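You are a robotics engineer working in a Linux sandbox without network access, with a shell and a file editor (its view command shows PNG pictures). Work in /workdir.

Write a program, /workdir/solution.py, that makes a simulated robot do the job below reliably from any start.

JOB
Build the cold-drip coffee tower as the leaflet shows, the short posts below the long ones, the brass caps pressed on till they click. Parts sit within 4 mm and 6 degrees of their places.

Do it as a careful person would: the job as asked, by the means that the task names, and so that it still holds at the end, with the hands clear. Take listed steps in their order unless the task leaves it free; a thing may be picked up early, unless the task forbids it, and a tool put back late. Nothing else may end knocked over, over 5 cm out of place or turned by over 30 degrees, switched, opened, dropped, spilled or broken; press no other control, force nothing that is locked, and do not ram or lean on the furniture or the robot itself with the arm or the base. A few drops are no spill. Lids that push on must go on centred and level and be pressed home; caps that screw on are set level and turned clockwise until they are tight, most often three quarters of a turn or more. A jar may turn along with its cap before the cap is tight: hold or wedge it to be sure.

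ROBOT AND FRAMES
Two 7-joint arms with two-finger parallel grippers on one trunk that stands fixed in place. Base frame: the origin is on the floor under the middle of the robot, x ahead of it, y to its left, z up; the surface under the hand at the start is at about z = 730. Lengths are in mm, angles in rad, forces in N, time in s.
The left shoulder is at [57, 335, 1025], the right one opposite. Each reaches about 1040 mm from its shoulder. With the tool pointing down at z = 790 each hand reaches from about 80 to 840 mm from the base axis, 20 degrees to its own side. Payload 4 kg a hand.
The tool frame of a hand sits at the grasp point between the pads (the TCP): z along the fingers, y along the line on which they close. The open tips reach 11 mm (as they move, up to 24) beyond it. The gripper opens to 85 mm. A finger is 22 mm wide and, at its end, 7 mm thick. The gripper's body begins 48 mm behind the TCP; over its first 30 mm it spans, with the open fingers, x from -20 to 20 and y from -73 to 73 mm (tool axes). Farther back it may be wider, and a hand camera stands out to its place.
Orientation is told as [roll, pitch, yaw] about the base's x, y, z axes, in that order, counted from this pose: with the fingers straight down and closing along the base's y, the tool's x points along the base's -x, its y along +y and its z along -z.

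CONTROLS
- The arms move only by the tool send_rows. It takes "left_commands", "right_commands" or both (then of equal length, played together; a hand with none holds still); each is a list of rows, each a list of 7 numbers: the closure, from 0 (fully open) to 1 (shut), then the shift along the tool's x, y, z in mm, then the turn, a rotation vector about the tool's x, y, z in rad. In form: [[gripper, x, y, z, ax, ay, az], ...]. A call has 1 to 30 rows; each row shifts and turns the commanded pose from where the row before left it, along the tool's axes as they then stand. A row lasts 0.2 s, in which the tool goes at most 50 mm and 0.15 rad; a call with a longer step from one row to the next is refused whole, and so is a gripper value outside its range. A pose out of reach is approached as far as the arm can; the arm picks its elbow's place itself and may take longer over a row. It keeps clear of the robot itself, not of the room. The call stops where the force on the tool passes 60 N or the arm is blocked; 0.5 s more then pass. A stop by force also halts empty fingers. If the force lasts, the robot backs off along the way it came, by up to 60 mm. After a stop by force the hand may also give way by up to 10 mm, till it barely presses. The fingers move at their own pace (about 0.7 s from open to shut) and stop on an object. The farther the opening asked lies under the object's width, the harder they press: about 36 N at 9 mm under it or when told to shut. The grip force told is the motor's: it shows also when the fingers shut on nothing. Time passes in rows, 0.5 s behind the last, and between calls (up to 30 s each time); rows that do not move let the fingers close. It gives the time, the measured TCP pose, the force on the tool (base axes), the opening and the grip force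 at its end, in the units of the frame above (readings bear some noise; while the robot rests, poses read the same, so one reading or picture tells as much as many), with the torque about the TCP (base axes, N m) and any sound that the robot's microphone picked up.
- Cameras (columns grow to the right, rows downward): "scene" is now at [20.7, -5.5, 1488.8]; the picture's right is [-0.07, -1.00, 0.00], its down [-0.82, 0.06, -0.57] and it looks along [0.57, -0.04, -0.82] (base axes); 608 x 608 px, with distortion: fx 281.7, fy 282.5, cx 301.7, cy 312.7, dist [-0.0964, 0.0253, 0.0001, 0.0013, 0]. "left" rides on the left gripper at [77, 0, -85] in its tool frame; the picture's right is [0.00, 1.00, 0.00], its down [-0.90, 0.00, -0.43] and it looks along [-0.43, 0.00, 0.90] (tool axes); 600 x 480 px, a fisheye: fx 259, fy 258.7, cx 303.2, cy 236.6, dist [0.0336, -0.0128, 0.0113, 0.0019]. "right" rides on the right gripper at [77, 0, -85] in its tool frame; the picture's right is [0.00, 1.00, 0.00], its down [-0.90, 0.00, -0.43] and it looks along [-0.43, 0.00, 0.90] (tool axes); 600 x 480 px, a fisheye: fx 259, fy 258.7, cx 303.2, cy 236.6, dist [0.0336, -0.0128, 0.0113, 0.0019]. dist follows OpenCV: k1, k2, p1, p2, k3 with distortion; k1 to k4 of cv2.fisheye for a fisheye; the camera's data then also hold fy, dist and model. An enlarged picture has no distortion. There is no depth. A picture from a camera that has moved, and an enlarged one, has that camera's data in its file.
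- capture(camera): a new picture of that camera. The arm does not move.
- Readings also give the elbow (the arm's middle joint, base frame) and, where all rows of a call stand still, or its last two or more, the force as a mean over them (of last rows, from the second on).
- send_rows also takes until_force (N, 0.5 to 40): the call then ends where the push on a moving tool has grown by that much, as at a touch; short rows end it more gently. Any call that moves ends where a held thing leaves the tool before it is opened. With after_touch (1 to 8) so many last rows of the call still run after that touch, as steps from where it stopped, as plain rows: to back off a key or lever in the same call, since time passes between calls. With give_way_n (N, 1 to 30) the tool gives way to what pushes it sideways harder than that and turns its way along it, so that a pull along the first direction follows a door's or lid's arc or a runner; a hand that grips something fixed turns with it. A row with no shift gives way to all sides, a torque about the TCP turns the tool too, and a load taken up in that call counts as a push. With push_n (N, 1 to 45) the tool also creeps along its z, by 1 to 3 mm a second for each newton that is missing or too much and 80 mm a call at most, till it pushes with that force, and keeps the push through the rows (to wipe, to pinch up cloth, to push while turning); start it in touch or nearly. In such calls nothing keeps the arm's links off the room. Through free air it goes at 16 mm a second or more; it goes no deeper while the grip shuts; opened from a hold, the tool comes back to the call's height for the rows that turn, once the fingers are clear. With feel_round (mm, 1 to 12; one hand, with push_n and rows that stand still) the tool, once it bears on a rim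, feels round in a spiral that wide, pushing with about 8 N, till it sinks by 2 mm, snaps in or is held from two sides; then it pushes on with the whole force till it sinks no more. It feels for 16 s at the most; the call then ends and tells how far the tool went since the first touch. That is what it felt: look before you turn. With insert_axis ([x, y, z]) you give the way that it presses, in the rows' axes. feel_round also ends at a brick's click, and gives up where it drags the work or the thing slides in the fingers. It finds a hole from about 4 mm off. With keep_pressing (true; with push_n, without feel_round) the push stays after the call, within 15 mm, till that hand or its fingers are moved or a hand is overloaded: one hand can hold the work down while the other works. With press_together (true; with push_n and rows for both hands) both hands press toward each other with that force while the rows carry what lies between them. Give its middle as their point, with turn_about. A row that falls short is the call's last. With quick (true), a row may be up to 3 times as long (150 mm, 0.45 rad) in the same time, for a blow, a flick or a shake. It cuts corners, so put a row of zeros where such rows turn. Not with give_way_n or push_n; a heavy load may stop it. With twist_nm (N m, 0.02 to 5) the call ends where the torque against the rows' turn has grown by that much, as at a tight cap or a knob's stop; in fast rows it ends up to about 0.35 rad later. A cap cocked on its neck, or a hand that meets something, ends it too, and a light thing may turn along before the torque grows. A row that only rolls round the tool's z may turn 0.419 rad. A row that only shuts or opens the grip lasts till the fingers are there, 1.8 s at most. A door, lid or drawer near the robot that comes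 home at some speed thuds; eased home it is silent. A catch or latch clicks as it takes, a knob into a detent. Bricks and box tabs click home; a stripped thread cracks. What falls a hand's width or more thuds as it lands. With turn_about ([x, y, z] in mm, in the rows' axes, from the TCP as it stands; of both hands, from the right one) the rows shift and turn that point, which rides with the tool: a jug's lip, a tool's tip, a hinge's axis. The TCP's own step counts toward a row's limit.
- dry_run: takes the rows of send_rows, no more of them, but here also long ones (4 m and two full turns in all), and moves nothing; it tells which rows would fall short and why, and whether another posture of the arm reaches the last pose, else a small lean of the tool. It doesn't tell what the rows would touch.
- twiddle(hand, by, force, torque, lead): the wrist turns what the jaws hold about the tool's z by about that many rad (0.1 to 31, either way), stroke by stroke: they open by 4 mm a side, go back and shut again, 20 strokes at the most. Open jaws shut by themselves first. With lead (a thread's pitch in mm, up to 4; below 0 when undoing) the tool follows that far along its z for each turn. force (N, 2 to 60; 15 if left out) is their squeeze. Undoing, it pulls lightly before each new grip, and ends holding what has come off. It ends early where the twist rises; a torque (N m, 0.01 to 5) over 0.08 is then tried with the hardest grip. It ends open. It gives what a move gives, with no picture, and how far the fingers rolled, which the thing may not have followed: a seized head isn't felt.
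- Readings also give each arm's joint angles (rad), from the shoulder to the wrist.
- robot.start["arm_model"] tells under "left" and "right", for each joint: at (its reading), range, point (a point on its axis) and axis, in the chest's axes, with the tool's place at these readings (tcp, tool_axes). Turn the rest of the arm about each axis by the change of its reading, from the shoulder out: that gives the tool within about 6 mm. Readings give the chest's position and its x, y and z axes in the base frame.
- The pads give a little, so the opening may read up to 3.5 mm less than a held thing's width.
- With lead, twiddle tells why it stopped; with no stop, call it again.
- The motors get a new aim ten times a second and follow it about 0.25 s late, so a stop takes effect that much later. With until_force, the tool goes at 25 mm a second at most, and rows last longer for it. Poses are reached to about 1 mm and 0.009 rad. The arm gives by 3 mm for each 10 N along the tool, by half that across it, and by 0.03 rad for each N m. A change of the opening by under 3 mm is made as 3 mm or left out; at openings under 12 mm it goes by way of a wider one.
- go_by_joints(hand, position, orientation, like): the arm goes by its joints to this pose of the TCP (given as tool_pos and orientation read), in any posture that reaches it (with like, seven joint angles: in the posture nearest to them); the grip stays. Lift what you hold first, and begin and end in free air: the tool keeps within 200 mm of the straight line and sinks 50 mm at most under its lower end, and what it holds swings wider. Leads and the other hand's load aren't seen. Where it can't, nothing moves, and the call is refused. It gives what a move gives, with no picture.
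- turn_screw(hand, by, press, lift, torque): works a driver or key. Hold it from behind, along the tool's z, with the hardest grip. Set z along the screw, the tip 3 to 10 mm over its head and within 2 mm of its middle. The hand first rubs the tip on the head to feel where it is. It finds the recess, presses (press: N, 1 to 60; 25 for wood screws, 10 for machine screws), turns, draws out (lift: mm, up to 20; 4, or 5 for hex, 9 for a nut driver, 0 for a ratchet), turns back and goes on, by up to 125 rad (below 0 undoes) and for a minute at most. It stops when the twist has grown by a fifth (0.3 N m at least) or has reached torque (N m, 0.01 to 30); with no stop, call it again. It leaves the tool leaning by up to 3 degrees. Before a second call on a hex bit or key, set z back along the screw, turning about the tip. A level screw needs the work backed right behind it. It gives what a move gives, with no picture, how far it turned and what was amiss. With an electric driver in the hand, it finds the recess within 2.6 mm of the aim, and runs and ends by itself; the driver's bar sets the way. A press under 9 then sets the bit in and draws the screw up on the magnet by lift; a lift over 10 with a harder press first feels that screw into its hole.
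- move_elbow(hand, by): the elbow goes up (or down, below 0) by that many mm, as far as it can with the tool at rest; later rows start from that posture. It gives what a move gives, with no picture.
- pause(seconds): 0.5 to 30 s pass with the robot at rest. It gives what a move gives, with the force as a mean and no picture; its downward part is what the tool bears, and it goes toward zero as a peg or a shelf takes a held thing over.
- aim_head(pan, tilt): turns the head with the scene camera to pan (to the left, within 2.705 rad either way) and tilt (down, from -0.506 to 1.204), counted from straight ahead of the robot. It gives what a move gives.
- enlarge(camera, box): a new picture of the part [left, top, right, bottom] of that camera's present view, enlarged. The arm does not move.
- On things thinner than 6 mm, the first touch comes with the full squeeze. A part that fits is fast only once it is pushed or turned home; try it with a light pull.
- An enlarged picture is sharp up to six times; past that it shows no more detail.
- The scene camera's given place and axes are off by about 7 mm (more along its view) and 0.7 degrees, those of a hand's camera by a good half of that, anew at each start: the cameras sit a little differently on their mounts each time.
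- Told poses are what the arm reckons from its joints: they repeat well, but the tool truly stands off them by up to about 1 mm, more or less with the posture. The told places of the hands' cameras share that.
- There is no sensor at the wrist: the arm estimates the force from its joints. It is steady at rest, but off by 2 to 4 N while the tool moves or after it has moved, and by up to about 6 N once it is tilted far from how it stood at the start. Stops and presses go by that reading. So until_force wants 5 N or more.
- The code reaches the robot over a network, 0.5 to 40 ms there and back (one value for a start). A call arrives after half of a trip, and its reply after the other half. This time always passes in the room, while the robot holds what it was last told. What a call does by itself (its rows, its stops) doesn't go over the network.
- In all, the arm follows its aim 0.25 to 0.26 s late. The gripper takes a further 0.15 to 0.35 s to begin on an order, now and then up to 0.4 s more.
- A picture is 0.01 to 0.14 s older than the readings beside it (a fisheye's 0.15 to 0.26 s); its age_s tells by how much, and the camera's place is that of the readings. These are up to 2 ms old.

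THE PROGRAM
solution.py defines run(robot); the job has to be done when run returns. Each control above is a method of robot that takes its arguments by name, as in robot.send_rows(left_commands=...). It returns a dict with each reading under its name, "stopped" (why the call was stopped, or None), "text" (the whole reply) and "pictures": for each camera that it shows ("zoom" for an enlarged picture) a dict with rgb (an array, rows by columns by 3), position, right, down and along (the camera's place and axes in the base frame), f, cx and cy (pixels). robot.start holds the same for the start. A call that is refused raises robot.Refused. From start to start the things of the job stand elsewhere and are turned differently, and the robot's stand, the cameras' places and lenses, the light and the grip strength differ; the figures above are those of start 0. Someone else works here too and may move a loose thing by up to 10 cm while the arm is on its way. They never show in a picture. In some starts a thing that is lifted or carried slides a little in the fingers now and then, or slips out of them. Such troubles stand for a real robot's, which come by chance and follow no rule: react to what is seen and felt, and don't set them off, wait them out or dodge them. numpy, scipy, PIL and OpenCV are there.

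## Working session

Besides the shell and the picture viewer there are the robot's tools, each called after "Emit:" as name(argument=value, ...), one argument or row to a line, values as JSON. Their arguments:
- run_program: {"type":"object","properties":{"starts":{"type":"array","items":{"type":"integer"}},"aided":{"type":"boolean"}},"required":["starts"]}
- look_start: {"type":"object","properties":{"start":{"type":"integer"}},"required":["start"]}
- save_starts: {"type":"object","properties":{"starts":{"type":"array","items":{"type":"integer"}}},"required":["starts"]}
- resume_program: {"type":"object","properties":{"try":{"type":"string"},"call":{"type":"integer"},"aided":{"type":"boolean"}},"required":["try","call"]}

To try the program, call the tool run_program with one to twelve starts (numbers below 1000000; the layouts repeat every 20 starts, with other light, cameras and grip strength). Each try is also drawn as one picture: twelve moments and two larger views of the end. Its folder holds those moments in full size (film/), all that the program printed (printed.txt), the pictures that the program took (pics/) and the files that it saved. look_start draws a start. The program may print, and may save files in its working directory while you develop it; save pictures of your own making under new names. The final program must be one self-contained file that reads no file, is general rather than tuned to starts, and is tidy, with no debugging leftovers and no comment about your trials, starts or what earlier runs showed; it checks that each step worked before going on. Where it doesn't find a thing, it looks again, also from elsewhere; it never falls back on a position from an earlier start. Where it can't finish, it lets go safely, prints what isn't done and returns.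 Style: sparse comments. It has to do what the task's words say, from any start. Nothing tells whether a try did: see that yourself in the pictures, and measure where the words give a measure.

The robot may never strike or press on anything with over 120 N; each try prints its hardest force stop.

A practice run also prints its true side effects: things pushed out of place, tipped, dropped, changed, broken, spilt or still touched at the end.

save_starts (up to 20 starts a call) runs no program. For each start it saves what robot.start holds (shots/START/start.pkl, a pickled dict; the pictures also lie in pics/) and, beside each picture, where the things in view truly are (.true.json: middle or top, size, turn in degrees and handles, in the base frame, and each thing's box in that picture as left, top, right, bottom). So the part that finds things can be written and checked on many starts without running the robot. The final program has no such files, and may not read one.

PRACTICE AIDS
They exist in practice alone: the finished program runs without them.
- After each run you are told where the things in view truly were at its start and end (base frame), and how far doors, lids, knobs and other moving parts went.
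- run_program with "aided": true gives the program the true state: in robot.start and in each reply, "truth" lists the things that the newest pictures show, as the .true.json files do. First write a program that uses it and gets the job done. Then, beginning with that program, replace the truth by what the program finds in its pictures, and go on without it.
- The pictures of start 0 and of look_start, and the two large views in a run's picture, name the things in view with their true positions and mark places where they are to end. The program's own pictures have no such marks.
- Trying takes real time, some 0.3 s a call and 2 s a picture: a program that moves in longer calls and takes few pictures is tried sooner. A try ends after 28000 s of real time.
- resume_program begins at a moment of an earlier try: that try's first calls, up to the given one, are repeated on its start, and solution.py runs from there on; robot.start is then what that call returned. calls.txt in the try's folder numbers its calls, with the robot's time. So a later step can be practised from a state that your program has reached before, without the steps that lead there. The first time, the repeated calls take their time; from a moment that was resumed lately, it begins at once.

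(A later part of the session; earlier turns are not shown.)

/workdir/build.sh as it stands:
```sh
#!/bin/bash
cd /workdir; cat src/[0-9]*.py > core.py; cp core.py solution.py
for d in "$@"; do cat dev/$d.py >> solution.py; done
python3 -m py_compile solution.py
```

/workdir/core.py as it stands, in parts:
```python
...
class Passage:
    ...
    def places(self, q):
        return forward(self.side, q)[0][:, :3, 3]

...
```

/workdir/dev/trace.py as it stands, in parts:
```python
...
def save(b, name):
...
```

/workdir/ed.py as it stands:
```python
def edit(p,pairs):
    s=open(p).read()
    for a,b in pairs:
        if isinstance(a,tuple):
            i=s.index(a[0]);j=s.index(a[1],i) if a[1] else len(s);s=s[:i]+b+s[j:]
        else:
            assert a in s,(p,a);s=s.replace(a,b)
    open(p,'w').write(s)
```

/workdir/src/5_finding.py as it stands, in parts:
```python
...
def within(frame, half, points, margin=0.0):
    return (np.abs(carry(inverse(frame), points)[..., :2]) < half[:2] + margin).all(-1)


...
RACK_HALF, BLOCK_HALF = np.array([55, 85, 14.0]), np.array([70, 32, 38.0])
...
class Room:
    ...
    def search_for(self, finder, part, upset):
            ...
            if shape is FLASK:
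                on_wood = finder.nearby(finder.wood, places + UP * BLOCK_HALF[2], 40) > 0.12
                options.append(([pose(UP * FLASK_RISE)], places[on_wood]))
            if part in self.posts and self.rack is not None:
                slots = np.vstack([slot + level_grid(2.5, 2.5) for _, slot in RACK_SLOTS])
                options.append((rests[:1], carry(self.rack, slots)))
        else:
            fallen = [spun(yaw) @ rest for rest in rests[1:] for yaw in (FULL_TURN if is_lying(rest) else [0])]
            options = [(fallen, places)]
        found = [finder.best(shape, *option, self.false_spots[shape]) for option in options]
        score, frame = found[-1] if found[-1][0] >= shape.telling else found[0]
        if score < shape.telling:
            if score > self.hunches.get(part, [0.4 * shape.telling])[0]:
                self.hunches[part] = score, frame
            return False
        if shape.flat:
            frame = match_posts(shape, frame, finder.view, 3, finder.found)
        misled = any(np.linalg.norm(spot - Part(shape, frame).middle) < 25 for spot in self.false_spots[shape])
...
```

```bash
cd /workdir && cat src/7_planning.py
```

```text
# ---------------------------------------------------------------- choosing a grasp

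@dataclass(eq=False)
class Grip:
    width: float
    height: float           # of the grasp point on the part's axis
    depth: float            # how far the finger tips reach past that point
    leans: tuple            # angles in degrees between the fingers and the axis
    spare: float = 7        # room on each side of the open fingers
    offset: float = 0       # of the grasp point to the side of the axis
    cost: float = 0
    twist: float = 0        # about the fingers; a quarter turn has them close on the part's ends

    @property
    def opening(self):
        return min(self.width + 2 * self.spare, FULL_GAP)

    def tool(self, lean, spin):
        """The tool's pose in the part's frame."""
        return pose([0, self.offset, self.height], leaning(0, np.radians(lean), spin + self.twist)) \
            @ pose([0, 0, self.depth - tip_reach(self.width)])


GRIPS = {
    SHORT_POST: [Grip(20, 82, 14, (20, 30, 40, 60, 75)), Grip(20, 75, 5, (70, 60), cost=8)],
    LONG_POST: [Grip(20, 118, 14, (20, 30, 40, 60, 75)), Grip(20, 105, 5, (70, 60), cost=8)],
    CARAFE: [Grip(68, 24, 10, (55, 65, 45)), Grip(47.5, 80, 10, (30, 20, 45, 60, 90), cost=5)],
    CYLINDER: [Grip(54, 70, 14, (35, 25, 45, 60, 75))],
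    FILTER: [Grip(14, 78, 7, (20, 10, 30, 45), spare=6), Grip(14, 78, 2, (60, 75), spare=6, cost=12)],
    VALVE: [Grip(52, 42, 6, (25, 35, 15, 45), spare=6), Grip(52, 46, 5, (60,), spare=6, cost=8)],
    FLASK: [Grip(71, 56, 10, (60, 70, 80)), Grip(43, 108, 6, (35, 45, 25, 60), cost=5)],
    STOPPER: [Grip(14, 25, 4.5, (30, 20, 40), spare=6), Grip(50, 12, 5, (45, 60, 75), cost=8)],
    CAP: [Grip(19, 16.5, 5, (70, 80, 60), spare=6)],
    SHELF: [Grip(68, 1 + 11 * np.sin(np.radians(lean)), 0, (lean,), spare=9, offset=offset, cost=lean / 5)
            for lean in (0, 6, 12, 18, 24, 30) for offset in (-51, 51)],
}
# Where else the fingers can close on a part that only has to be moved on the table: widths and heights.
WAISTS = {
    SHORT_POST: [(20, h) for h in (12, 35, 60, 88)], LONG_POST: [(20, h) for h in (12, 45, 75, 100, 128)],
    CARAFE: [(68, 14), (68, 24), (47.5, 80)], CYLINDER: [(54, h) for h in (25, 50, 75)],
    FILTER: [(14, 78), (46, 2)], VALVE: [(52, 37), (52, 43), (38, 25)], FLASK: [(71, 46), (71, 58), (43, 106)],
    STOPPER: [(50, 11), (14, 25), (37, 2)], CAP: [(19, h) for h in (2, 9, 15, 21)], SHELF: [],
}
END_GRIPS = {CAP: [Grip(26.5, 13.2, depth, (90,), offset=offset, cost=10 + abs(offset), twist=np.pi / 2)
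                   for depth in (5, 2.5) for offset in (0, -6, 6)]}
SPINS = np.arange(24) * np.pi / 12
LOOK_BACK, LEAVE_BACK, LIFT, HOVER = 80.0, 60.0, 60.0, 22.0
DETOUR_COST = 12


def fits_round(shape, grip, lean):
    """Whether the hand can come in and close so without meeting the part elsewhere."""
    solid = Obstacles(cylinders=[(pose(), *c) for c in shape.hull])
    tools = np.array([grip.tool(lean, spin) for spin in (0, np.pi)])
    way_in = np.concatenate([backed(tools, distance) for distance in (0, 15, 30, 45)])
    return solid.hand_clearance(way_in, hand_balls(grip.opening)).min() > 1.5 \
        and solid.hand_clearance(tools, hand_balls(grip.width)).min() > -1.5


@cache
def grips_for(shape, final):
    """The grips that put a part on the tower, or else all that can move it."""
    grips = GRIPS[shape] + ([] if final else END_GRIPS.get(shape, []))
    for width, height in () if final else WAISTS[shape]:
        for depth, cost in ((3 + width / 9, 5), (1, 11)):
            grip = Grip(width, height, depth, (), cost=cost + abs(height - shape.height / 2) / 12)
            grips += [replace(grip, leans=(lean,)) for lean in range(15, 180, 15) if fits_round(shape, grip, lean)]
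    return grips + [replace(grip, spare=3, cost=grip.cost + 10) for grip in grips if not shape.flat]


@dataclass
class Seat:
    """Where a part is to go: its pose there, how deep it goes in, and the parts that take it."""
    frame: np.ndarray
    depth: float
    takers: list
    mouth: np.ndarray       # points on the rims or pins that it has to meet
    cost: float = 0

    def holds(self, part, slack):
        return np.linalg.norm((part.frame - self.frame)[:3, 3]) < slack and part.frame[2, 2] > 0.99


@dataclass
class Plan:
    cost: float
    taking_cost: float
    arm: Arm
    grip: Grip
    on_part: np.ndarray     # the tool's pose in the part's frame
    posture: np.ndarray     # for the look before the grasp
    seat: Seat = None


def backed(tool, distance):
    return tool @ pose([0, 0, -distance])


def crowding(obstacles, paths, balls, least=2.0):
    """A cost for how near the hand comes to things along each path."""
    room = obstacles.hand_clearance(paths, balls).min(-1)
    return np.where(room > least, 12 * np.maximum(0, 1 - room / 22) ** 2, np.inf)


def path_costs(arm, paths, balls, obstacles, allowed=True):
    """The cost and first posture for each path of tool poses."""
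    cost, q = np.where(allowed, np.zeros(len(paths)), np.inf), np.zeros((len(paths), 7))
    some = np.flatnonzero(cost < np.inf)
    if len(some):
        cost[some], postures = arm.postures(paths[some][:, [0, len(paths[0]) // 2, -1]], obstacles)
        q[some], some = postures[:, 0], some[cost[some] < np.inf]
    if len(some):
        cost[some] += crowding(obstacles, paths[some], balls)
    return cost, q


def clears_table(tools, grip):
    half = grip.opening / 2 + 6
    tips = np.array([(x, y, tip_reach(grip.width)) for x in (-11, 11) for y in (-half, half)])
    rest = hand_balls(grip.opening)[PAD_BALLS:]
    return (carry(tools, tips)[..., 2].min(-1) > TABLE_Z + 0.6) \
        & ((carry(tools, rest[:, :3])[..., 2] - rest[:, 3]).min(-1) > TABLE_Z + 5)


def lifted(arm, part, grip, tools):
    """Where the hand takes a part first: straight up, or back as well if it lies under something."""
    up = raised(tools, LIFT)
    if not is_lying(part.frame) or not up.size:
        return up
    room = arm.obstacles(part, top=False).hand_clearance(np.stack([(tools + up) / 2, up]), hand_balls(grip.opening))
    return np.where(room.min(0)[..., None, None] > 6, up, raised(backed(tools, LIFT), 12))


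def taking(arm, part, grip, on_part):
    """Costs and first postures for taking a part with the tool at these poses on it."""
    tools = part.frame @ on_part
    allowed, out = clears_table(tools, grip), tools.copy()
    out[allowed] = lifted(arm, part, grip, tools[allowed])
    paths = np.stack([backed(tools, LOOK_BACK), backed(tools, LOOK_BACK / 3), tools, (2 * tools + out) / 3, out], 1)
    return path_costs(arm, paths, hand_balls(grip.opening), arm.obstacles(part, top=False), allowed)


def placing(arm, part, grip, hold, seat):
    """Costs, first postures and the part's spins for all ways to set a part so held on its seat."""
    spins = SPINS[::8] if part.shape is SHELF else SPINS
    tools = seat.frame @ spun(spins) @ inverse(hold)
    paths = np.stack([raised(tools, seat.depth + HOVER), raised(tools, seat.depth / 2), tools,
                      backed(tools, LEAVE_BACK / 3), backed(tools, LEAVE_BACK)], 1)
    obstacles = arm.obstacles(part, *[taker for taker, _ in seat.takers if taker.shape is not BASE], top=False)
    return *path_costs(arm, paths, hand_balls(grip.opening), obstacles, clears_table(raised(tools, 2), grip)), spins


def ways_to_take(arms, part, final, attempt=0):
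    """Plans without a seat, the best one for each grip; failed attempts shuffle their costs."""
    plans, rng = [], np.random.default_rng(attempt)
    spins = (np.pi,) if part.shape is CAP and final else (np.pi, 0)
    for arm, grip in product(arms, grips_for(part.shape, final)):
        across = max(0, -arm.side * part.frame[1, 3]) / 60
        for (rank, lean), spin in product(enumerate(grip.leans), spins):
            on_part = spun(SPINS) @ grip.tool(lean, spin)
            first, q = taking(arm, part, grip, on_part)
            cost = first + grip.cost + rank + across + 6 * (spin == 0) + 3 * attempt * rng.random(len(SPINS))
            alike = [np.arange(k, len(SPINS), 8) for k in range(8)] if part.shape is SHELF else [np.arange(len(SPINS))]
            for k in [some[cost[some].argmin()] for some in alike if cost[some].min() < np.inf]:
                plans.append(Plan(cost[k], first[k], arm, grip, on_part[k], q[k]))
    return plans


def best_plan(ways, part, seats, limit=np.inf):
    """The cheapest way to take a part and set it on one of the seats, if there is one under the limit."""
    best = None
    for way, seat in sorted(product(ways, seats), key=lambda pair: pair[0].cost + pair[1].cost):
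        if way.cost + seat.cost + 2 > limit:
            break
        cost = way.cost + seat.cost + placing(way.arm, part, way.grip, inverse(way.on_part), seat)[0].min()
        if cost < limit:
            best, limit = replace(way, cost=cost, seat=seat), cost
    return best


def table_seat(frame, cost=0):
    return Seat(frame, 34, [], frame[None, :3, 3], cost)


def spare_seats(room, part):
    """Roomy spots on the table for a part, best standing, or else with its top toward the robot."""
    frame, (deep, wide) = room.table
    grid = product(np.arange(80 - deep, -40, 20), np.arange(130 - wide, wide - 80, 20), [0])
    spots = carry(frame, np.array(list(grid)))
    space = room.obstacles(part, top=False).distance(spots + 15 * UP) - part.shape.radius
    worth = np.minimum(space, 80) - np.abs(spots[:, 0] - 540) / 10 - np.abs(np.abs(spots[:, 1]) - 230) / 15 \
        + np.minimum(np.linalg.norm(spots - room.base.frame[:3, 3], axis=1), 260) / 5
    best = [np.where(side * spots[:, 1] > 0, worth, -999).argmax() for side in (1, -1)]
    best = sorted([k for k in best if space[k] > 15], key=lambda k: -worth[k])
    rests = resting_poses(part.shape)[part.shape is CAP:]
    rests += [tipped(part.shape, 1.45)] if part.shape in (VALVE, STOPPER) else []
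    return [table_seat(shifted(spun(np.pi + yaw) @ rest, spots[k]), 4 * tilt_of(rest) + 4 * abs(yaw) + rank)
            for rest in rests[:1 if part.shape.flat else None] for yaw in ((0, 1.4, -1.4) if is_lying(rest) else (0,))
            for rank, k in enumerate(best)]


def onward_cost(arms, part, spare, seat):
    """What it would cost to bring a part from a spare seat to its own."""
    frame, part.frame = part.frame, spare.frame
    plan = best_plan(ways_to_take(arms, part, True), part, [seat])
    part.frame = frame
    return plan.cost if plan else 60 + 20 * tilt_of(spare.frame) + 200 * (np.abs(frame - spare.frame).max() < 25)


def plan_move(arms, part, seat, attempt=0):
    """The best way to bring a part to its seat, or else, or if it has none, to a spare one."""
    plan = seat and best_plan(ways_to_take(arms, part, True, attempt), part, [seat])
    if not plan or plan.cost > DETOUR_COST + 18:
        ways, spares = ways_to_take(arms, part, False, attempt), spare_seats(arms[0].room, part)
        for spare in spares if ways and seat else ():
            spare.cost += DETOUR_COST + onward_cost(arms, part, spare, seat)
        plan = best_plan(ways, part, spares, plan.cost if plan else np.inf) or plan
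    if not plan:
        raise Cornered(f'no hand can take the {part.shape.name} there')
    return plan


def blocking(arms, part, seat):
    """The loose neighbour that has to go before a cornered part can be taken."""
    loose = [p for p in arms[0].room.standing(part)
             if p.shape is not BASE and not p.built and np.linalg.norm(p.middle - part.middle) < 110 + p.shape.size]
    loose.sort(key=lambda p: np.linalg.norm(p.middle - part.middle) - p.shape.size)
    try:
        for neighbour in loose[:4]:
            neighbour.lost = True
            with suppress(Cornered):
                plan_move(arms, part, seat)
                return neighbour
    finally:
        for neighbour in loose:
            neighbour.lost = False
    raise Cornered(f'no hand can take the {part.shape.name} there')


def peeking(arm, goal, seat, posture):
    """A tool pose near the one over the seat from which the camera sees the seat past the held part."""
    over, radius = raised(goal, seat.depth + HOVER) @ inverse(arm.hold), arm.load.shape.radius
    shifts = np.array([turn(2, way) @ [far * (radius + 12), 0, high] for way in SPINS[::2]
                       for far in (0.4, 0.8, 1.3, 1.8) for high in (0, 40)])
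    tools, balls, obstacles = shifted(over, shifts), arm.balls(), arm.obstacles()
    eyes = (tools @ arm.mount)[:, :3, 3]
    seen = np.array([in_sight(eye, seat.mouth, moved_balls(tool, balls)).mean() for eye, tool in zip(eyes, tools)])
    paths = np.stack([tools, shifted(over, shifts / 2)], 1)
    cost, q = arm.postures(paths, obstacles, near=posture)
    cost += crowding(obstacles, paths, balls, least=5) / 2 + np.linalg.norm(shifts, axis=1) / 15 - 25 * seen
    return (tools[cost.argmin()], q[cost.argmin(), 0]) if cost.min() < np.inf else (over, posture)
```

```bash
cd /workdir; ls; ls my | head -80
```

```text
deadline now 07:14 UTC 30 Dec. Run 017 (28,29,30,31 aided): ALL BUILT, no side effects
Run 018: drop injection (trace drop) 32,33,34,36
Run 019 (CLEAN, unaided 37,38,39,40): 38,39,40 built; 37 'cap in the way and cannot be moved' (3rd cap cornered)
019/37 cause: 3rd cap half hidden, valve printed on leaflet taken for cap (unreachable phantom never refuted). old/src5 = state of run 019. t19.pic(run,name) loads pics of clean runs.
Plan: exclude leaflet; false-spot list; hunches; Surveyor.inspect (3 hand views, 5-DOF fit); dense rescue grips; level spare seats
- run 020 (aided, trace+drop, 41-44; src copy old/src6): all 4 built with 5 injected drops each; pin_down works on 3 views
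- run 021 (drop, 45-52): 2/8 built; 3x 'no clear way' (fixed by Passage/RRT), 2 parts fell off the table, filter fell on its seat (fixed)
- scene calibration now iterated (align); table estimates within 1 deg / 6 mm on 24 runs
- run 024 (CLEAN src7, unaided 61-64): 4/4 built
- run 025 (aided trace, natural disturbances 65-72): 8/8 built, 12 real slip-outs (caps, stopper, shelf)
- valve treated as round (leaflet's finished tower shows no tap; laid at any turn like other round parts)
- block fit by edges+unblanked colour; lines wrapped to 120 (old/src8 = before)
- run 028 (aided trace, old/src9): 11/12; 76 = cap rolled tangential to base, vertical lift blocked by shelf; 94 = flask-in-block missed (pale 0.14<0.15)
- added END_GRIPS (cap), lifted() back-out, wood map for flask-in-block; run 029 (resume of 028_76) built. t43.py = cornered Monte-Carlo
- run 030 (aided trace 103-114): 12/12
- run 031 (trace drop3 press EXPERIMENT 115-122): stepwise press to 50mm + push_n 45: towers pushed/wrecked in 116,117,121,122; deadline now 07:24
__pycache__
build.sh
cal0.py
cal1.py
core.py
dev
e1.py
e2.py
ed.py
ev.sh
fits.pkl
geo.py
keep
kin.py
lg.sh
log.txt
mont.py
my
o1.txt
o2.txt
old
pics
prof.py
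prof2.py
runs
sc.py
shots
show.py
show2.py
side.py
solution.py
src
st.py
start0
t1.py
t10.py
t11.py
t12.py
t12b.py
t13.py
t14.py
t15.py
t16.py
t17.py
t18.py
t19.py
t2.py
t20.py
t21.py
t22.py
t23.py
t24.py
t25.py
t26.py
t27.py
t28.py
t29.py
t3.py
t30.py
t31.py
t32.py
t33.py
t34.py
t35.py
t36.py
t37.py
t4.py
t40.py
t41.py
t42.py
t43.py
t44.py
t5.py
t6.py
t7.py
t8.py
t9.py
viz.py
a.png
b.png
c1.txt
c2.txt
d1.txt
d2.txt
fix0.npy
fix0left.npy
fix0right.npy
overviews.pkl
p1.txt
p2.txt
scenes.pkl
top.txt
```

```bash
cd /workdir && cat dev/leaflet.py; ls runs | head -20; ls runs/001* runs/002* runs/001*/pics runs/002*/pics keep 2>/dev/null | head -60
```

```text
from PIL import Image
def build(self):
    for arm in self.arms: arm.jump(forward(arm.side, arm.rest)[0], arm.rest)
    self.surveyor.find_base()
    F, h = self.room.leaflet; arm = self.arms[0]
    target = carry(F, np.array([[-50, 0, 120.]]))[0]
    print(self.surveyor.face(arm, target, 0, 1.5, 1, 170, clearance=40))
    c = carry(F, np.array([[-95, -h[1], 0], [-95, h[1], 0], [0, h[1], 310], [0, -h[1], 310]]))
    mid = c.mean(0)
    Image.fromarray(np.uint8(arm.look(c).picture['rgb'])).save('leaf.png')
    for k in range(4):
        Image.fromarray(np.uint8(arm.look(np.array([mid - 0.1 * (c[k] - mid), c[k]])).picture['rgb'])).save('leaf%d.png' % k)
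Builder.build = build
001_start0
003_start0
004_start0
005_start0
006_start0
007_start0
007_start1
007_start2
007_start3
007_start4
007_start5
007_start6
007_start7
007_start8
007_start9
008_start0
009_start0
010_start0
011_start0
012_start0
keep:
trace_solution.py

runs/001_start0:
calls.txt
film.png
pics
printed.txt
solution.py

runs/001_start0/pics:
001_zoom.png
```

View /workdir/start0/pics/000_scene.png

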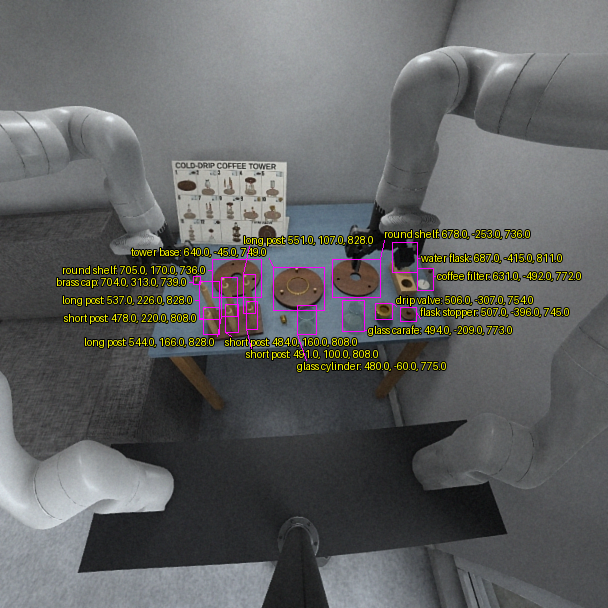

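```bash
cd /workdir && find runs -name "leaf*.png" | head; d=$(dirname $(find runs -name "leaf0.png" | tail -1)); python3 - <<E
from PIL import Image
d="$d"
ims=[Image.open(f"{d}/leaf{k}.png") for k in (2,3,1,0)]
w,h=ims[0].size
m=Image.new('RGB',(2*w,2*h))
for k,i in enumerate(ims): m.paste(i,((k%2)*w,(k//2)*h))
m.resize((1500,1500)).save('my/a.png')
E
```

```text
runs/026_start66/leaf2.png
runs/026_start66/leaf.png
runs/026_start66/leaf1.png
runs/026_start66/leaf0.png
runs/026_start66/leaf3.png
```

View /workdir/my/a.png

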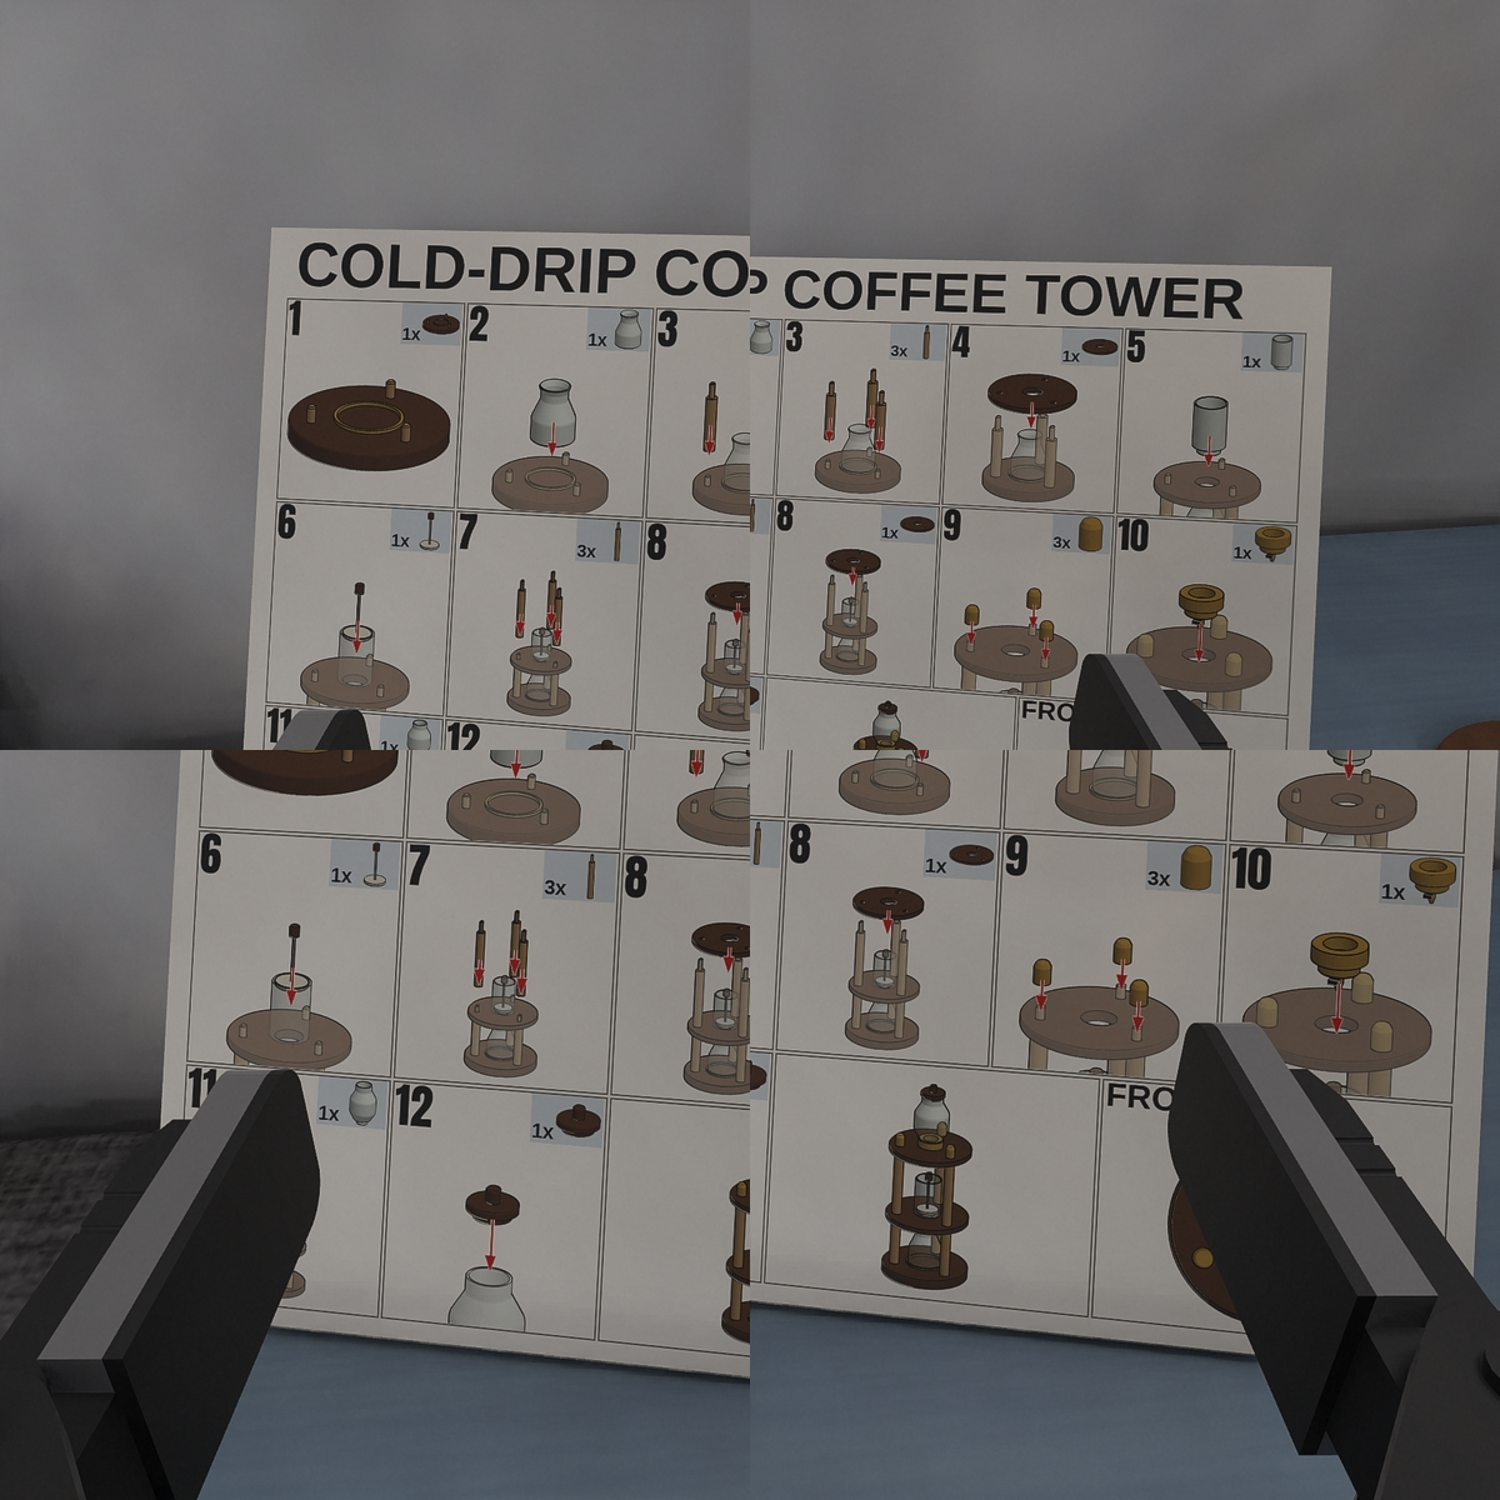

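```bash
cd /workdir && python3 - <<'E'
from ed import edit
edit('src/5_finding.py', [("""            options = [(fallen, places)]
""", """            in_block = part.taken and self.block is not None and within(self.block, BLOCK_HALF, places)
            options = [(fallen, places[~in_block] if np.any(in_block) else places)]
""")])
E
sed -n '/def search_for/,$p' src/5_finding.py
```

```text
    def search_for(self, finder, part, upset):
        """Looks for a part in its usual attitude, or upset; tells whether it was found."""
        shape, places, rests = part.shape, finder.places, resting_poses(part.shape)
        if not part.lost:
            places = places[np.linalg.norm(places[:, :2] - part.middle[:2], axis=1) < 130]
        if not len(places) or (upset and (part.frame is None or shape.flat)):
            return False
        if (shape is CAP) == upset:
            options = [(rests[:1], places)]
            if shape is FLASK:
                on_wood = finder.nearby(finder.wood, places + UP * BLOCK_HALF[2], 40) > 0.12
                options.append(([pose(UP * FLASK_RISE)], places[on_wood]))
            if part in self.posts and self.rack is not None:
                slots = np.vstack([slot + level_grid(2.5, 2.5) for _, slot in RACK_SLOTS])
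                options.append((rests[:1], carry(self.rack, slots)))
        else:
            fallen = [spun(yaw) @ rest for rest in rests[1:] for yaw in (FULL_TURN if is_lying(rest) else [0])]
            in_block = part.taken and self.block is not None and within(self.block, BLOCK_HALF, places)
            options = [(fallen, places[~in_block] if np.any(in_block) else places)]
        found = [finder.best(shape, *option, self.false_spots[shape]) for option in options]
        score, frame = found[-1] if found[-1][0] >= shape.telling else found[0]
        if score < shape.telling:
            if score > self.hunches.get(part, [0.4 * shape.telling])[0]:
                self.hunches[part] = score, frame
            return False
        if shape.flat:
            frame = match_posts(shape, frame, finder.view, 3, finder.found)
        misled = any(np.linalg.norm(spot - Part(shape, frame).middle) < 25 for spot in self.false_spots[shape])
        self.put(part, frame, rough=part.taken or upset or misled)
        if shape is FLASK and not part.taken and frame[2, 3] > TABLE_Z + 9 and not is_lying(frame):
            self.block = finder.block(part)
        finder.claim(part)
        return True
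```

```bash
cd /workdir && python3 - <<'E'
from ed import edit
edit('src/5_finding.py', [("""            in_block = part.taken and self.block is not None and within(self.block, BLOCK_HALF, places)
            options = [(fallen, places[~in_block] if np.any(in_block) else places)]
""", """            if part.taken and self.block is not None:
                places = places[~within(self.block, BLOCK_HALF, places)]
            options = [(fallen, places)]
""")])
E
./build.sh; cat st.py dev/trace.py; grep -n "SCENE\|STOCK\|^STATE 9" runs/031_start118/log.txt | sed -n 1,60p | cut -c1-100
```

```text
"""load(run,name) -> builder with a dummy link"""
from viz import *
import core, pickle
np.set_printoptions(precision=2,suppress=True,linewidth=200)
def load(run,name):
    link=Link.__new__(Link);link.now={};link.heard=[];link.cameras=pickle.load(open('runs/%s/cameras.pkl'%run,'rb'))
    class U(pickle.Unpickler):
        def persistent_load(s,i): return {'shape':lambda:SH[i[1]],'link':lambda:link,'none':lambda:None,'class':lambda:getattr(core,i[1])}[i[0]]()
    n,b=U(open('runs/%s/state_%s.pkl'%(run,name),'rb')).load()
    return b
def put(arm,q,gap=30):
    T=forward(arm.side,q)[0];n=arm.link.now
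    n[arm.name+'_tool_pos']=T[:3,3];n[arm.name+'_orientation']=Rotation.from_matrix(T[:3,:3]@FINGERS_DOWN).as_euler('xyz');n[arm.name+'_joint angles']=q;n[arm.name+'_finger_gap']=gap


# ================= development harness
import pickle, sys, traceback, os
np.set_printoptions(precision=1, suppress=True, linewidth=200)
cv2.setNumThreads(1)
SPENT = {}; T0 = time.time()
LOG = open('log.txt', 'w'); N = [0]; WORLD = []; TRUTH = [[]]; B = [None]; QUIET = [0]
def say(*a): _print(*a, file=LOG, flush=True)
_print = print
def print(*a): _print(*a); say('!!', 'call', N[0], *a)
def watch(truth):
    things = truth['things'] if isinstance(truth, dict) else truth
    TRUTH[0] = things
    held = [a for a in B[0].arms if a.load] if B[0] else []
    for o in things:
        c = np.array(o['centre'], float)
        if any(a.load.shape.name == o['name'] and np.linalg.norm(a.tool[:3, 3] - c) < 110 for a in held): continue
        d = [np.linalg.norm(c - w) for n, w in WORLD if n == o['name']]
        if not d or min(d) > 3:
            WORLD.append((o['name'], c))
            if d and N[0] > 15: say('    TRUE new place #%d' % N[0], o['name'], c, 'tilt', o.get('tilt'), 'from nearest %.0f' % min(d))
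def true_error(shape, frame):
    m = Part(shape, frame).middle; os_ = [o for o in TRUTH[0] if o['name'] == shape.name]
    if not os_: return ''
    o = min(os_, key=lambda o: np.linalg.norm(m - o['centre']))
    return 'ERR %s tilt %s/%.0f' % (m - o['centre'], o.get('tilt'), np.degrees(np.arccos(np.clip(frame[2, 2], -1, 1))))
_call = Link.call
def call(self, control, **k):
    t0 = time.time()
    try: r = _call(self, control, **k)
    except Refusal as e:
        say('!! REFUSED', N[0], e, str(k)[:400], 'q', self.now.get(k.get('hand', 'left') + '_joint angles')); raise
    N[0] += 1; SPENT[control] = SPENT.get(control, 0) + np.array([1, time.time() - t0])
    if r.get('truth') and control in ('capture', 'enlarge'):
        try: watch(r['truth'])
        except Exception as e: say('watch failed', e, str(r['truth'])[:300])
    extra = [l for l in r['text'].split('\n') if 'heard' in l]
    if control in ('send_rows', 'go_by_joints'):
        h = k.get('hand') or ('left' if 'left_commands' in k else 'right')
        rows = k.get(h + '_commands'); opts = {a: b for a, b in k.items() if a not in ('hand', 'position', 'orientation', 'like', 'insert_axis') and 'commands' not in a}
        say('  #%d t%.0f' % (N[0], r['clock']), h[0], ('rows%d %s %s' % (len(rows), np.sum(rows, 0)[1:4].round(1), list(opts.values()) or '')) if rows else 'joints',
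            'at', np.array(r[h + '_tool_pos']), 'F', np.array(r[h + '_ft_force']).round(), 'gap', r[h + '_finger_gap'], 'g%.0f' % r[h + '_grasp_force'], ('STOP ' + r['stopped'].split('): ')[-1][:70]) if r['stopped'] else '', extra or '')
    elif extra: say('  #%d' % N[0], control, extra)
    return r
Link.call = call
def keep(v, room, **more):
    v.n = N[0]; p = dict(v.picture); p['rgb'] = cv2.imencode('.jpg', np.uint8(p['rgb']), [cv2.IMWRITE_JPEG_QUALITY, 90])[1]
    with open('views.pkl', 'ab') as f:
        pickle.dump(dict(n=N[0], pic=p, balls=np.float32(v.balls), parts=[(q.shape.name, q.frame) for q in room.standing()], truth=TRUTH[0], **more), f)
    return v
_look = Arm.look
def look(self, *a, **k):
    v = _look(self, *a, **k)
    return keep(v, self.room, arm=self.name, fix=self.fix, tool=v.tool, gap=self.gap, load=self.load and self.load.shape.name, hold=self.hold)
Arm.look = look
_scene_view = Surveyor.scene_view
def scene_view(self):
    v = keep(_scene_view(self), self.room, arm='scene', fix=self.scene_fix, tool=None, gap=0, load=None, hold=None); say('  SCENE', v.n); return v
Surveyor.scene_view = scene_view
_take_stock = Room.take_stock
def take_stock(self, view, **k):
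    before = [(p.frame, p.lost) for p in self.parts]; t = time.time(); _take_stock(self, view, **k)
    say('  STOCK %.0fs' % (time.time() - t), [p.shape.name + (' LOST' if p.lost else ' %s%s' % (p.middle.round(), ' lying' * int(is_lying(p.frame))))
                                            for p, (f, l) in zip(self.parts, before) if p.lost or (p.frame is not f and (f is not None or N[0] > 60))])
Room.take_stock = take_stock
def note(view, shape, frame, f, fit, tag='fit'):
    say('    ' + tag, getattr(view, 'n', 0), shape.name, f[:3, 3], 'moved', f[:3, 3] - frame[:3, 3], 'rot', np.degrees(frame[:3, :3] @ rotation_between(frame, f)), fit if isinstance(fit, str) else '%.2f' % fit, true_error(shape, f))
    with open('fits.pkl', 'ab') as g: pickle.dump(([getattr(view, 'n', 0)], shape.name, frame, f, fit), g)
FITS = []
_rate = rate
def rate(*a):
    r = _rate(*a); FITS.append(r); return r
_refine = refine
def refine(shape, frame, view, *a, **k):
    f, fit = _refine(shape, frame, view, *a, **k)
    if not QUIET[0]: note(view[0], shape, frame, f, fit)
    return f, fit
def quiet(fn):
    def g(part, view, *a, **k):
        QUIET[0] += 1; f, fit = fn(part, view, *a, **k); QUIET[0] -= 1
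        if not QUIET[0]: note(view, part.shape, part.frame, f, fit, fn.__name__)
        return f, fit
    return g
settle, locate = quiet(settle), quiet(locate)
_pin_down = pin_down
def pin_down(part, views, others, obstacles):
    t = time.time(); QUIET[0] += 1; f, fit = _pin_down(part, views, others, obstacles); QUIET[0] -= 1
    note(views[0], part.shape, part.frame, f, fit, '!! PIN %s %.0fs' % ([v.n for v in views], time.time() - t))
    with open('pins.pkl', 'ab') as g:
        pickle.dump(dict(ns=[v.n for v in views], name=part.shape.name, frame=part.frame, found=f, fit=fit, truth=TRUTH[0],
                         others=[(q.shape.name, q.frame) for q in others], boxes=obstacles.boxes, cylinders=obstacles.cylinders), g)
    return f, fit
_check_hold = Builder.check_hold
def check_hold(self, arm, view):
    before = view.tool @ arm.hold; QUIET[0] += 1; FITS.clear(); r = _check_hold(self, arm, view); QUIET[0] -= 1
    note(view, arm.load.shape, before, view.tool @ arm.hold, ' '.join('%.2f' % f for f in FITS), 'SLID' if r else 'hold'); return r
Builder.check_hold = check_hold
_set_down = Builder.set_down
def set_down(self, arm, seat):
    p = arm.load; _set_down(self, arm, seat); say('  SEATED', p.shape.name, 'left %.1f' % ((arm.tool @ arm.hold)[2, 3] - p.frame[2, 3]), 'off nominal', (p.frame - seat.frame)[:2, 3])
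Builder.set_down = set_down
_calibrate = calibrate
def calibrate(*a):
    r = _calibrate(*a); say('CAL', r[0][:3], np.degrees(r[0][3:]), 'err %.2f' % r[2], len(a[0]), [(p.shape.name, f[:2, 3], round(float(np.degrees(yaw_of(f))), 1)) for p, f in r[1].items()]); return r
_plan_move = plan_move
def plan_move(arms, part, *a, **k):
    t = time.time(); p = _plan_move(arms, part, *a, **k); T = part.frame @ p.on_part
    say('PLAN', part.shape.name, part.frame[:3, 3].round(), p.arm.name, 'cost %.1f w%d lean %d head %d' % (p.cost, p.grip.width, round(np.degrees(np.arccos(-p.on_part[2, 2]))), np.degrees(np.arctan2(T[1, 2], T[0, 2]))), '' if p.seat.takers else 'SPARE %s tilt %.0f' % (p.seat.frame[:2, 3].round(), np.degrees(tilt_of(p.seat.frame))), '%.0fs' % (time.time() - t))
    return p
SHAPES = {s.name: s for s in (BASE, SHELF, SHORT_POST, LONG_POST, CARAFE, CYLINDER, FLASK, FILTER, VALVE, STOPPER, CAP)}
def save(b, name):
    class P(pickle.Pickler):
        def persistent_id(s, o):
            if isinstance(o, Shape): return ('shape', o.name)
            if o is b.link: return ('link', 0)
            if isinstance(o, View) or (isinstance(o, dict) and 'rgb' in o): return ('none', 0)
            if isinstance(o, type) and globals().get(o.__name__) is o and o.__module__ == Part.__module__: return ('class', o.__name__)
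    with open('state_%s.pkl' % name, 'wb') as f: P(f).dump((N[0], b))
    say('STATE', name, 'call', N[0], 'real %.0f' % (time.time() - T0))
def load(robot, path):
    link = Link.__new__(Link); link.robot = robot; link.now = dict(robot.start); link.heard = []
    link.cameras = pickle.load(open(os.path.dirname(path) + '/cameras.pkl', 'rb'))
    class U(pickle.Unpickler):
        def persistent_load(s, i): return {'shape': lambda: SHAPES[i[1]], 'link': lambda: link, 'none': lambda: None, 'class': lambda: globals()[i[1]]}[i[0]]()
    N[0], b = U(open(path, 'rb')).load()
    return b
_do_step = Builder.do_step
def do_step(self, number, attempt):
    save(self, '%d%s' % (number, '_%d' % attempt if attempt else '')); return _do_step(self, number, attempt)
Builder.do_step = do_step
def resumed(robot): return None
_run, _Builder = run, Builder
def run(robot):
    b = resumed(robot)
    if b:
        b.get_ready = lambda attempt: b.__dict__.pop('get_ready')
    b = B[0] = b or _Builder(robot)
    pickle.dump({k: dict(p, rgb=np.zeros_like(p['rgb'][..., :3]) + 9) for k, p in b.link.cameras.items()}, open('cameras.pkl', 'wb'))
    _Builder.__new__ = staticmethod(lambda c, *a: b if a else object.__new__(c)); _Builder.__init__ = lambda s, r: None
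    try: _run(robot)
    except Exception: traceback.print_exc(file=sys.stdout); traceback.print_exc(file=LOG)
    say('END real %.0f' % (time.time() - T0), 'clock', b.link.now.get('clock'), {k: v.round().tolist() for k, v in SPENT.items()})
3:  SCENE 12
4:  STOCK 34s []
24:  SCENE 40
33:  STOCK 7s []
319:STATE 9 call 279 real 1094
334:STATE 9_1 call 291 real 1144
338:  SCENE 303
339:  STOCK 3s ['long post LOST']
340:  SCENE 313
341:  STOCK 5s ['long post LOST']
344:  STOCK 2s ['long post LOST']
350:  STOCK 2s ['long post LOST']
356:  STOCK 1s ['long post LOST']
359:  STOCK 4s ['long post LOST']
363:  STOCK 2s ['long post LOST']
367:  STOCK 1s ['long post [ 593. -450.  740.] lying']
381:STATE 9_2 call 351 real 1409
383:  SCENE 363
384:  STOCK 4s ['long post LOST']
385:  SCENE 373
386:  STOCK 4s ['long post LOST']
388:  STOCK 2s ['long post LOST']
392:  STOCK 3s ['long post LOST']
397:  STOCK 2s ['long post LOST']
402:  STOCK 2s ['long post LOST']
407:  STOCK 2s ['long post LOST']
410:  STOCK 2s ['long post LOST']
414:  STOCK 2s ['long post LOST']
418:  STOCK 2s ['long post [ 598. -473.  740.] lying']
432:STATE 9_3 call 419 real 1692
434:  SCENE 431
435:  STOCK 6s ['long post LOST']
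436:  SCENE 441
437:  STOCK 2s ['long post LOST']
439:  STOCK 2s ['long post LOST']
444:  STOCK 2s ['long post LOST']
449:  STOCK 3s ['long post LOST']
454:  STOCK 2s ['long post LOST']
459:  STOCK 1s ['long post LOST']
462:  STOCK 1s ['long post LOST']
466:  STOCK 2s ['long post LOST']
470:  STOCK 1s ['long post LOST']
473:  STOCK 2s ['long post LOST']
476:  STOCK 1s ['long post LOST']
503:STATE 9_4 call 509 real 2094
505:  SCENE 521
506:  STOCK 2s ['long post LOST']
507:  SCENE 531
508:  STOCK 5s ['long post LOST']
510:  STOCK 4s ['long post LOST']
514:  STOCK 4s ['long post LOST']
520:  STOCK 4s ['long post LOST']
525:  STOCK 5s ['long post LOST']
530:  STOCK 1s ['long post LOST']
533:  STOCK 1s ['long post LOST']
537:  STOCK 3s ['long post LOST']
541:  STOCK 1s ['long post [ 605. -450.  740.] lying']
570:STATE 9_5 call 592 real 2520
572:  SCENE 604
573:  STOCK 2s []
```

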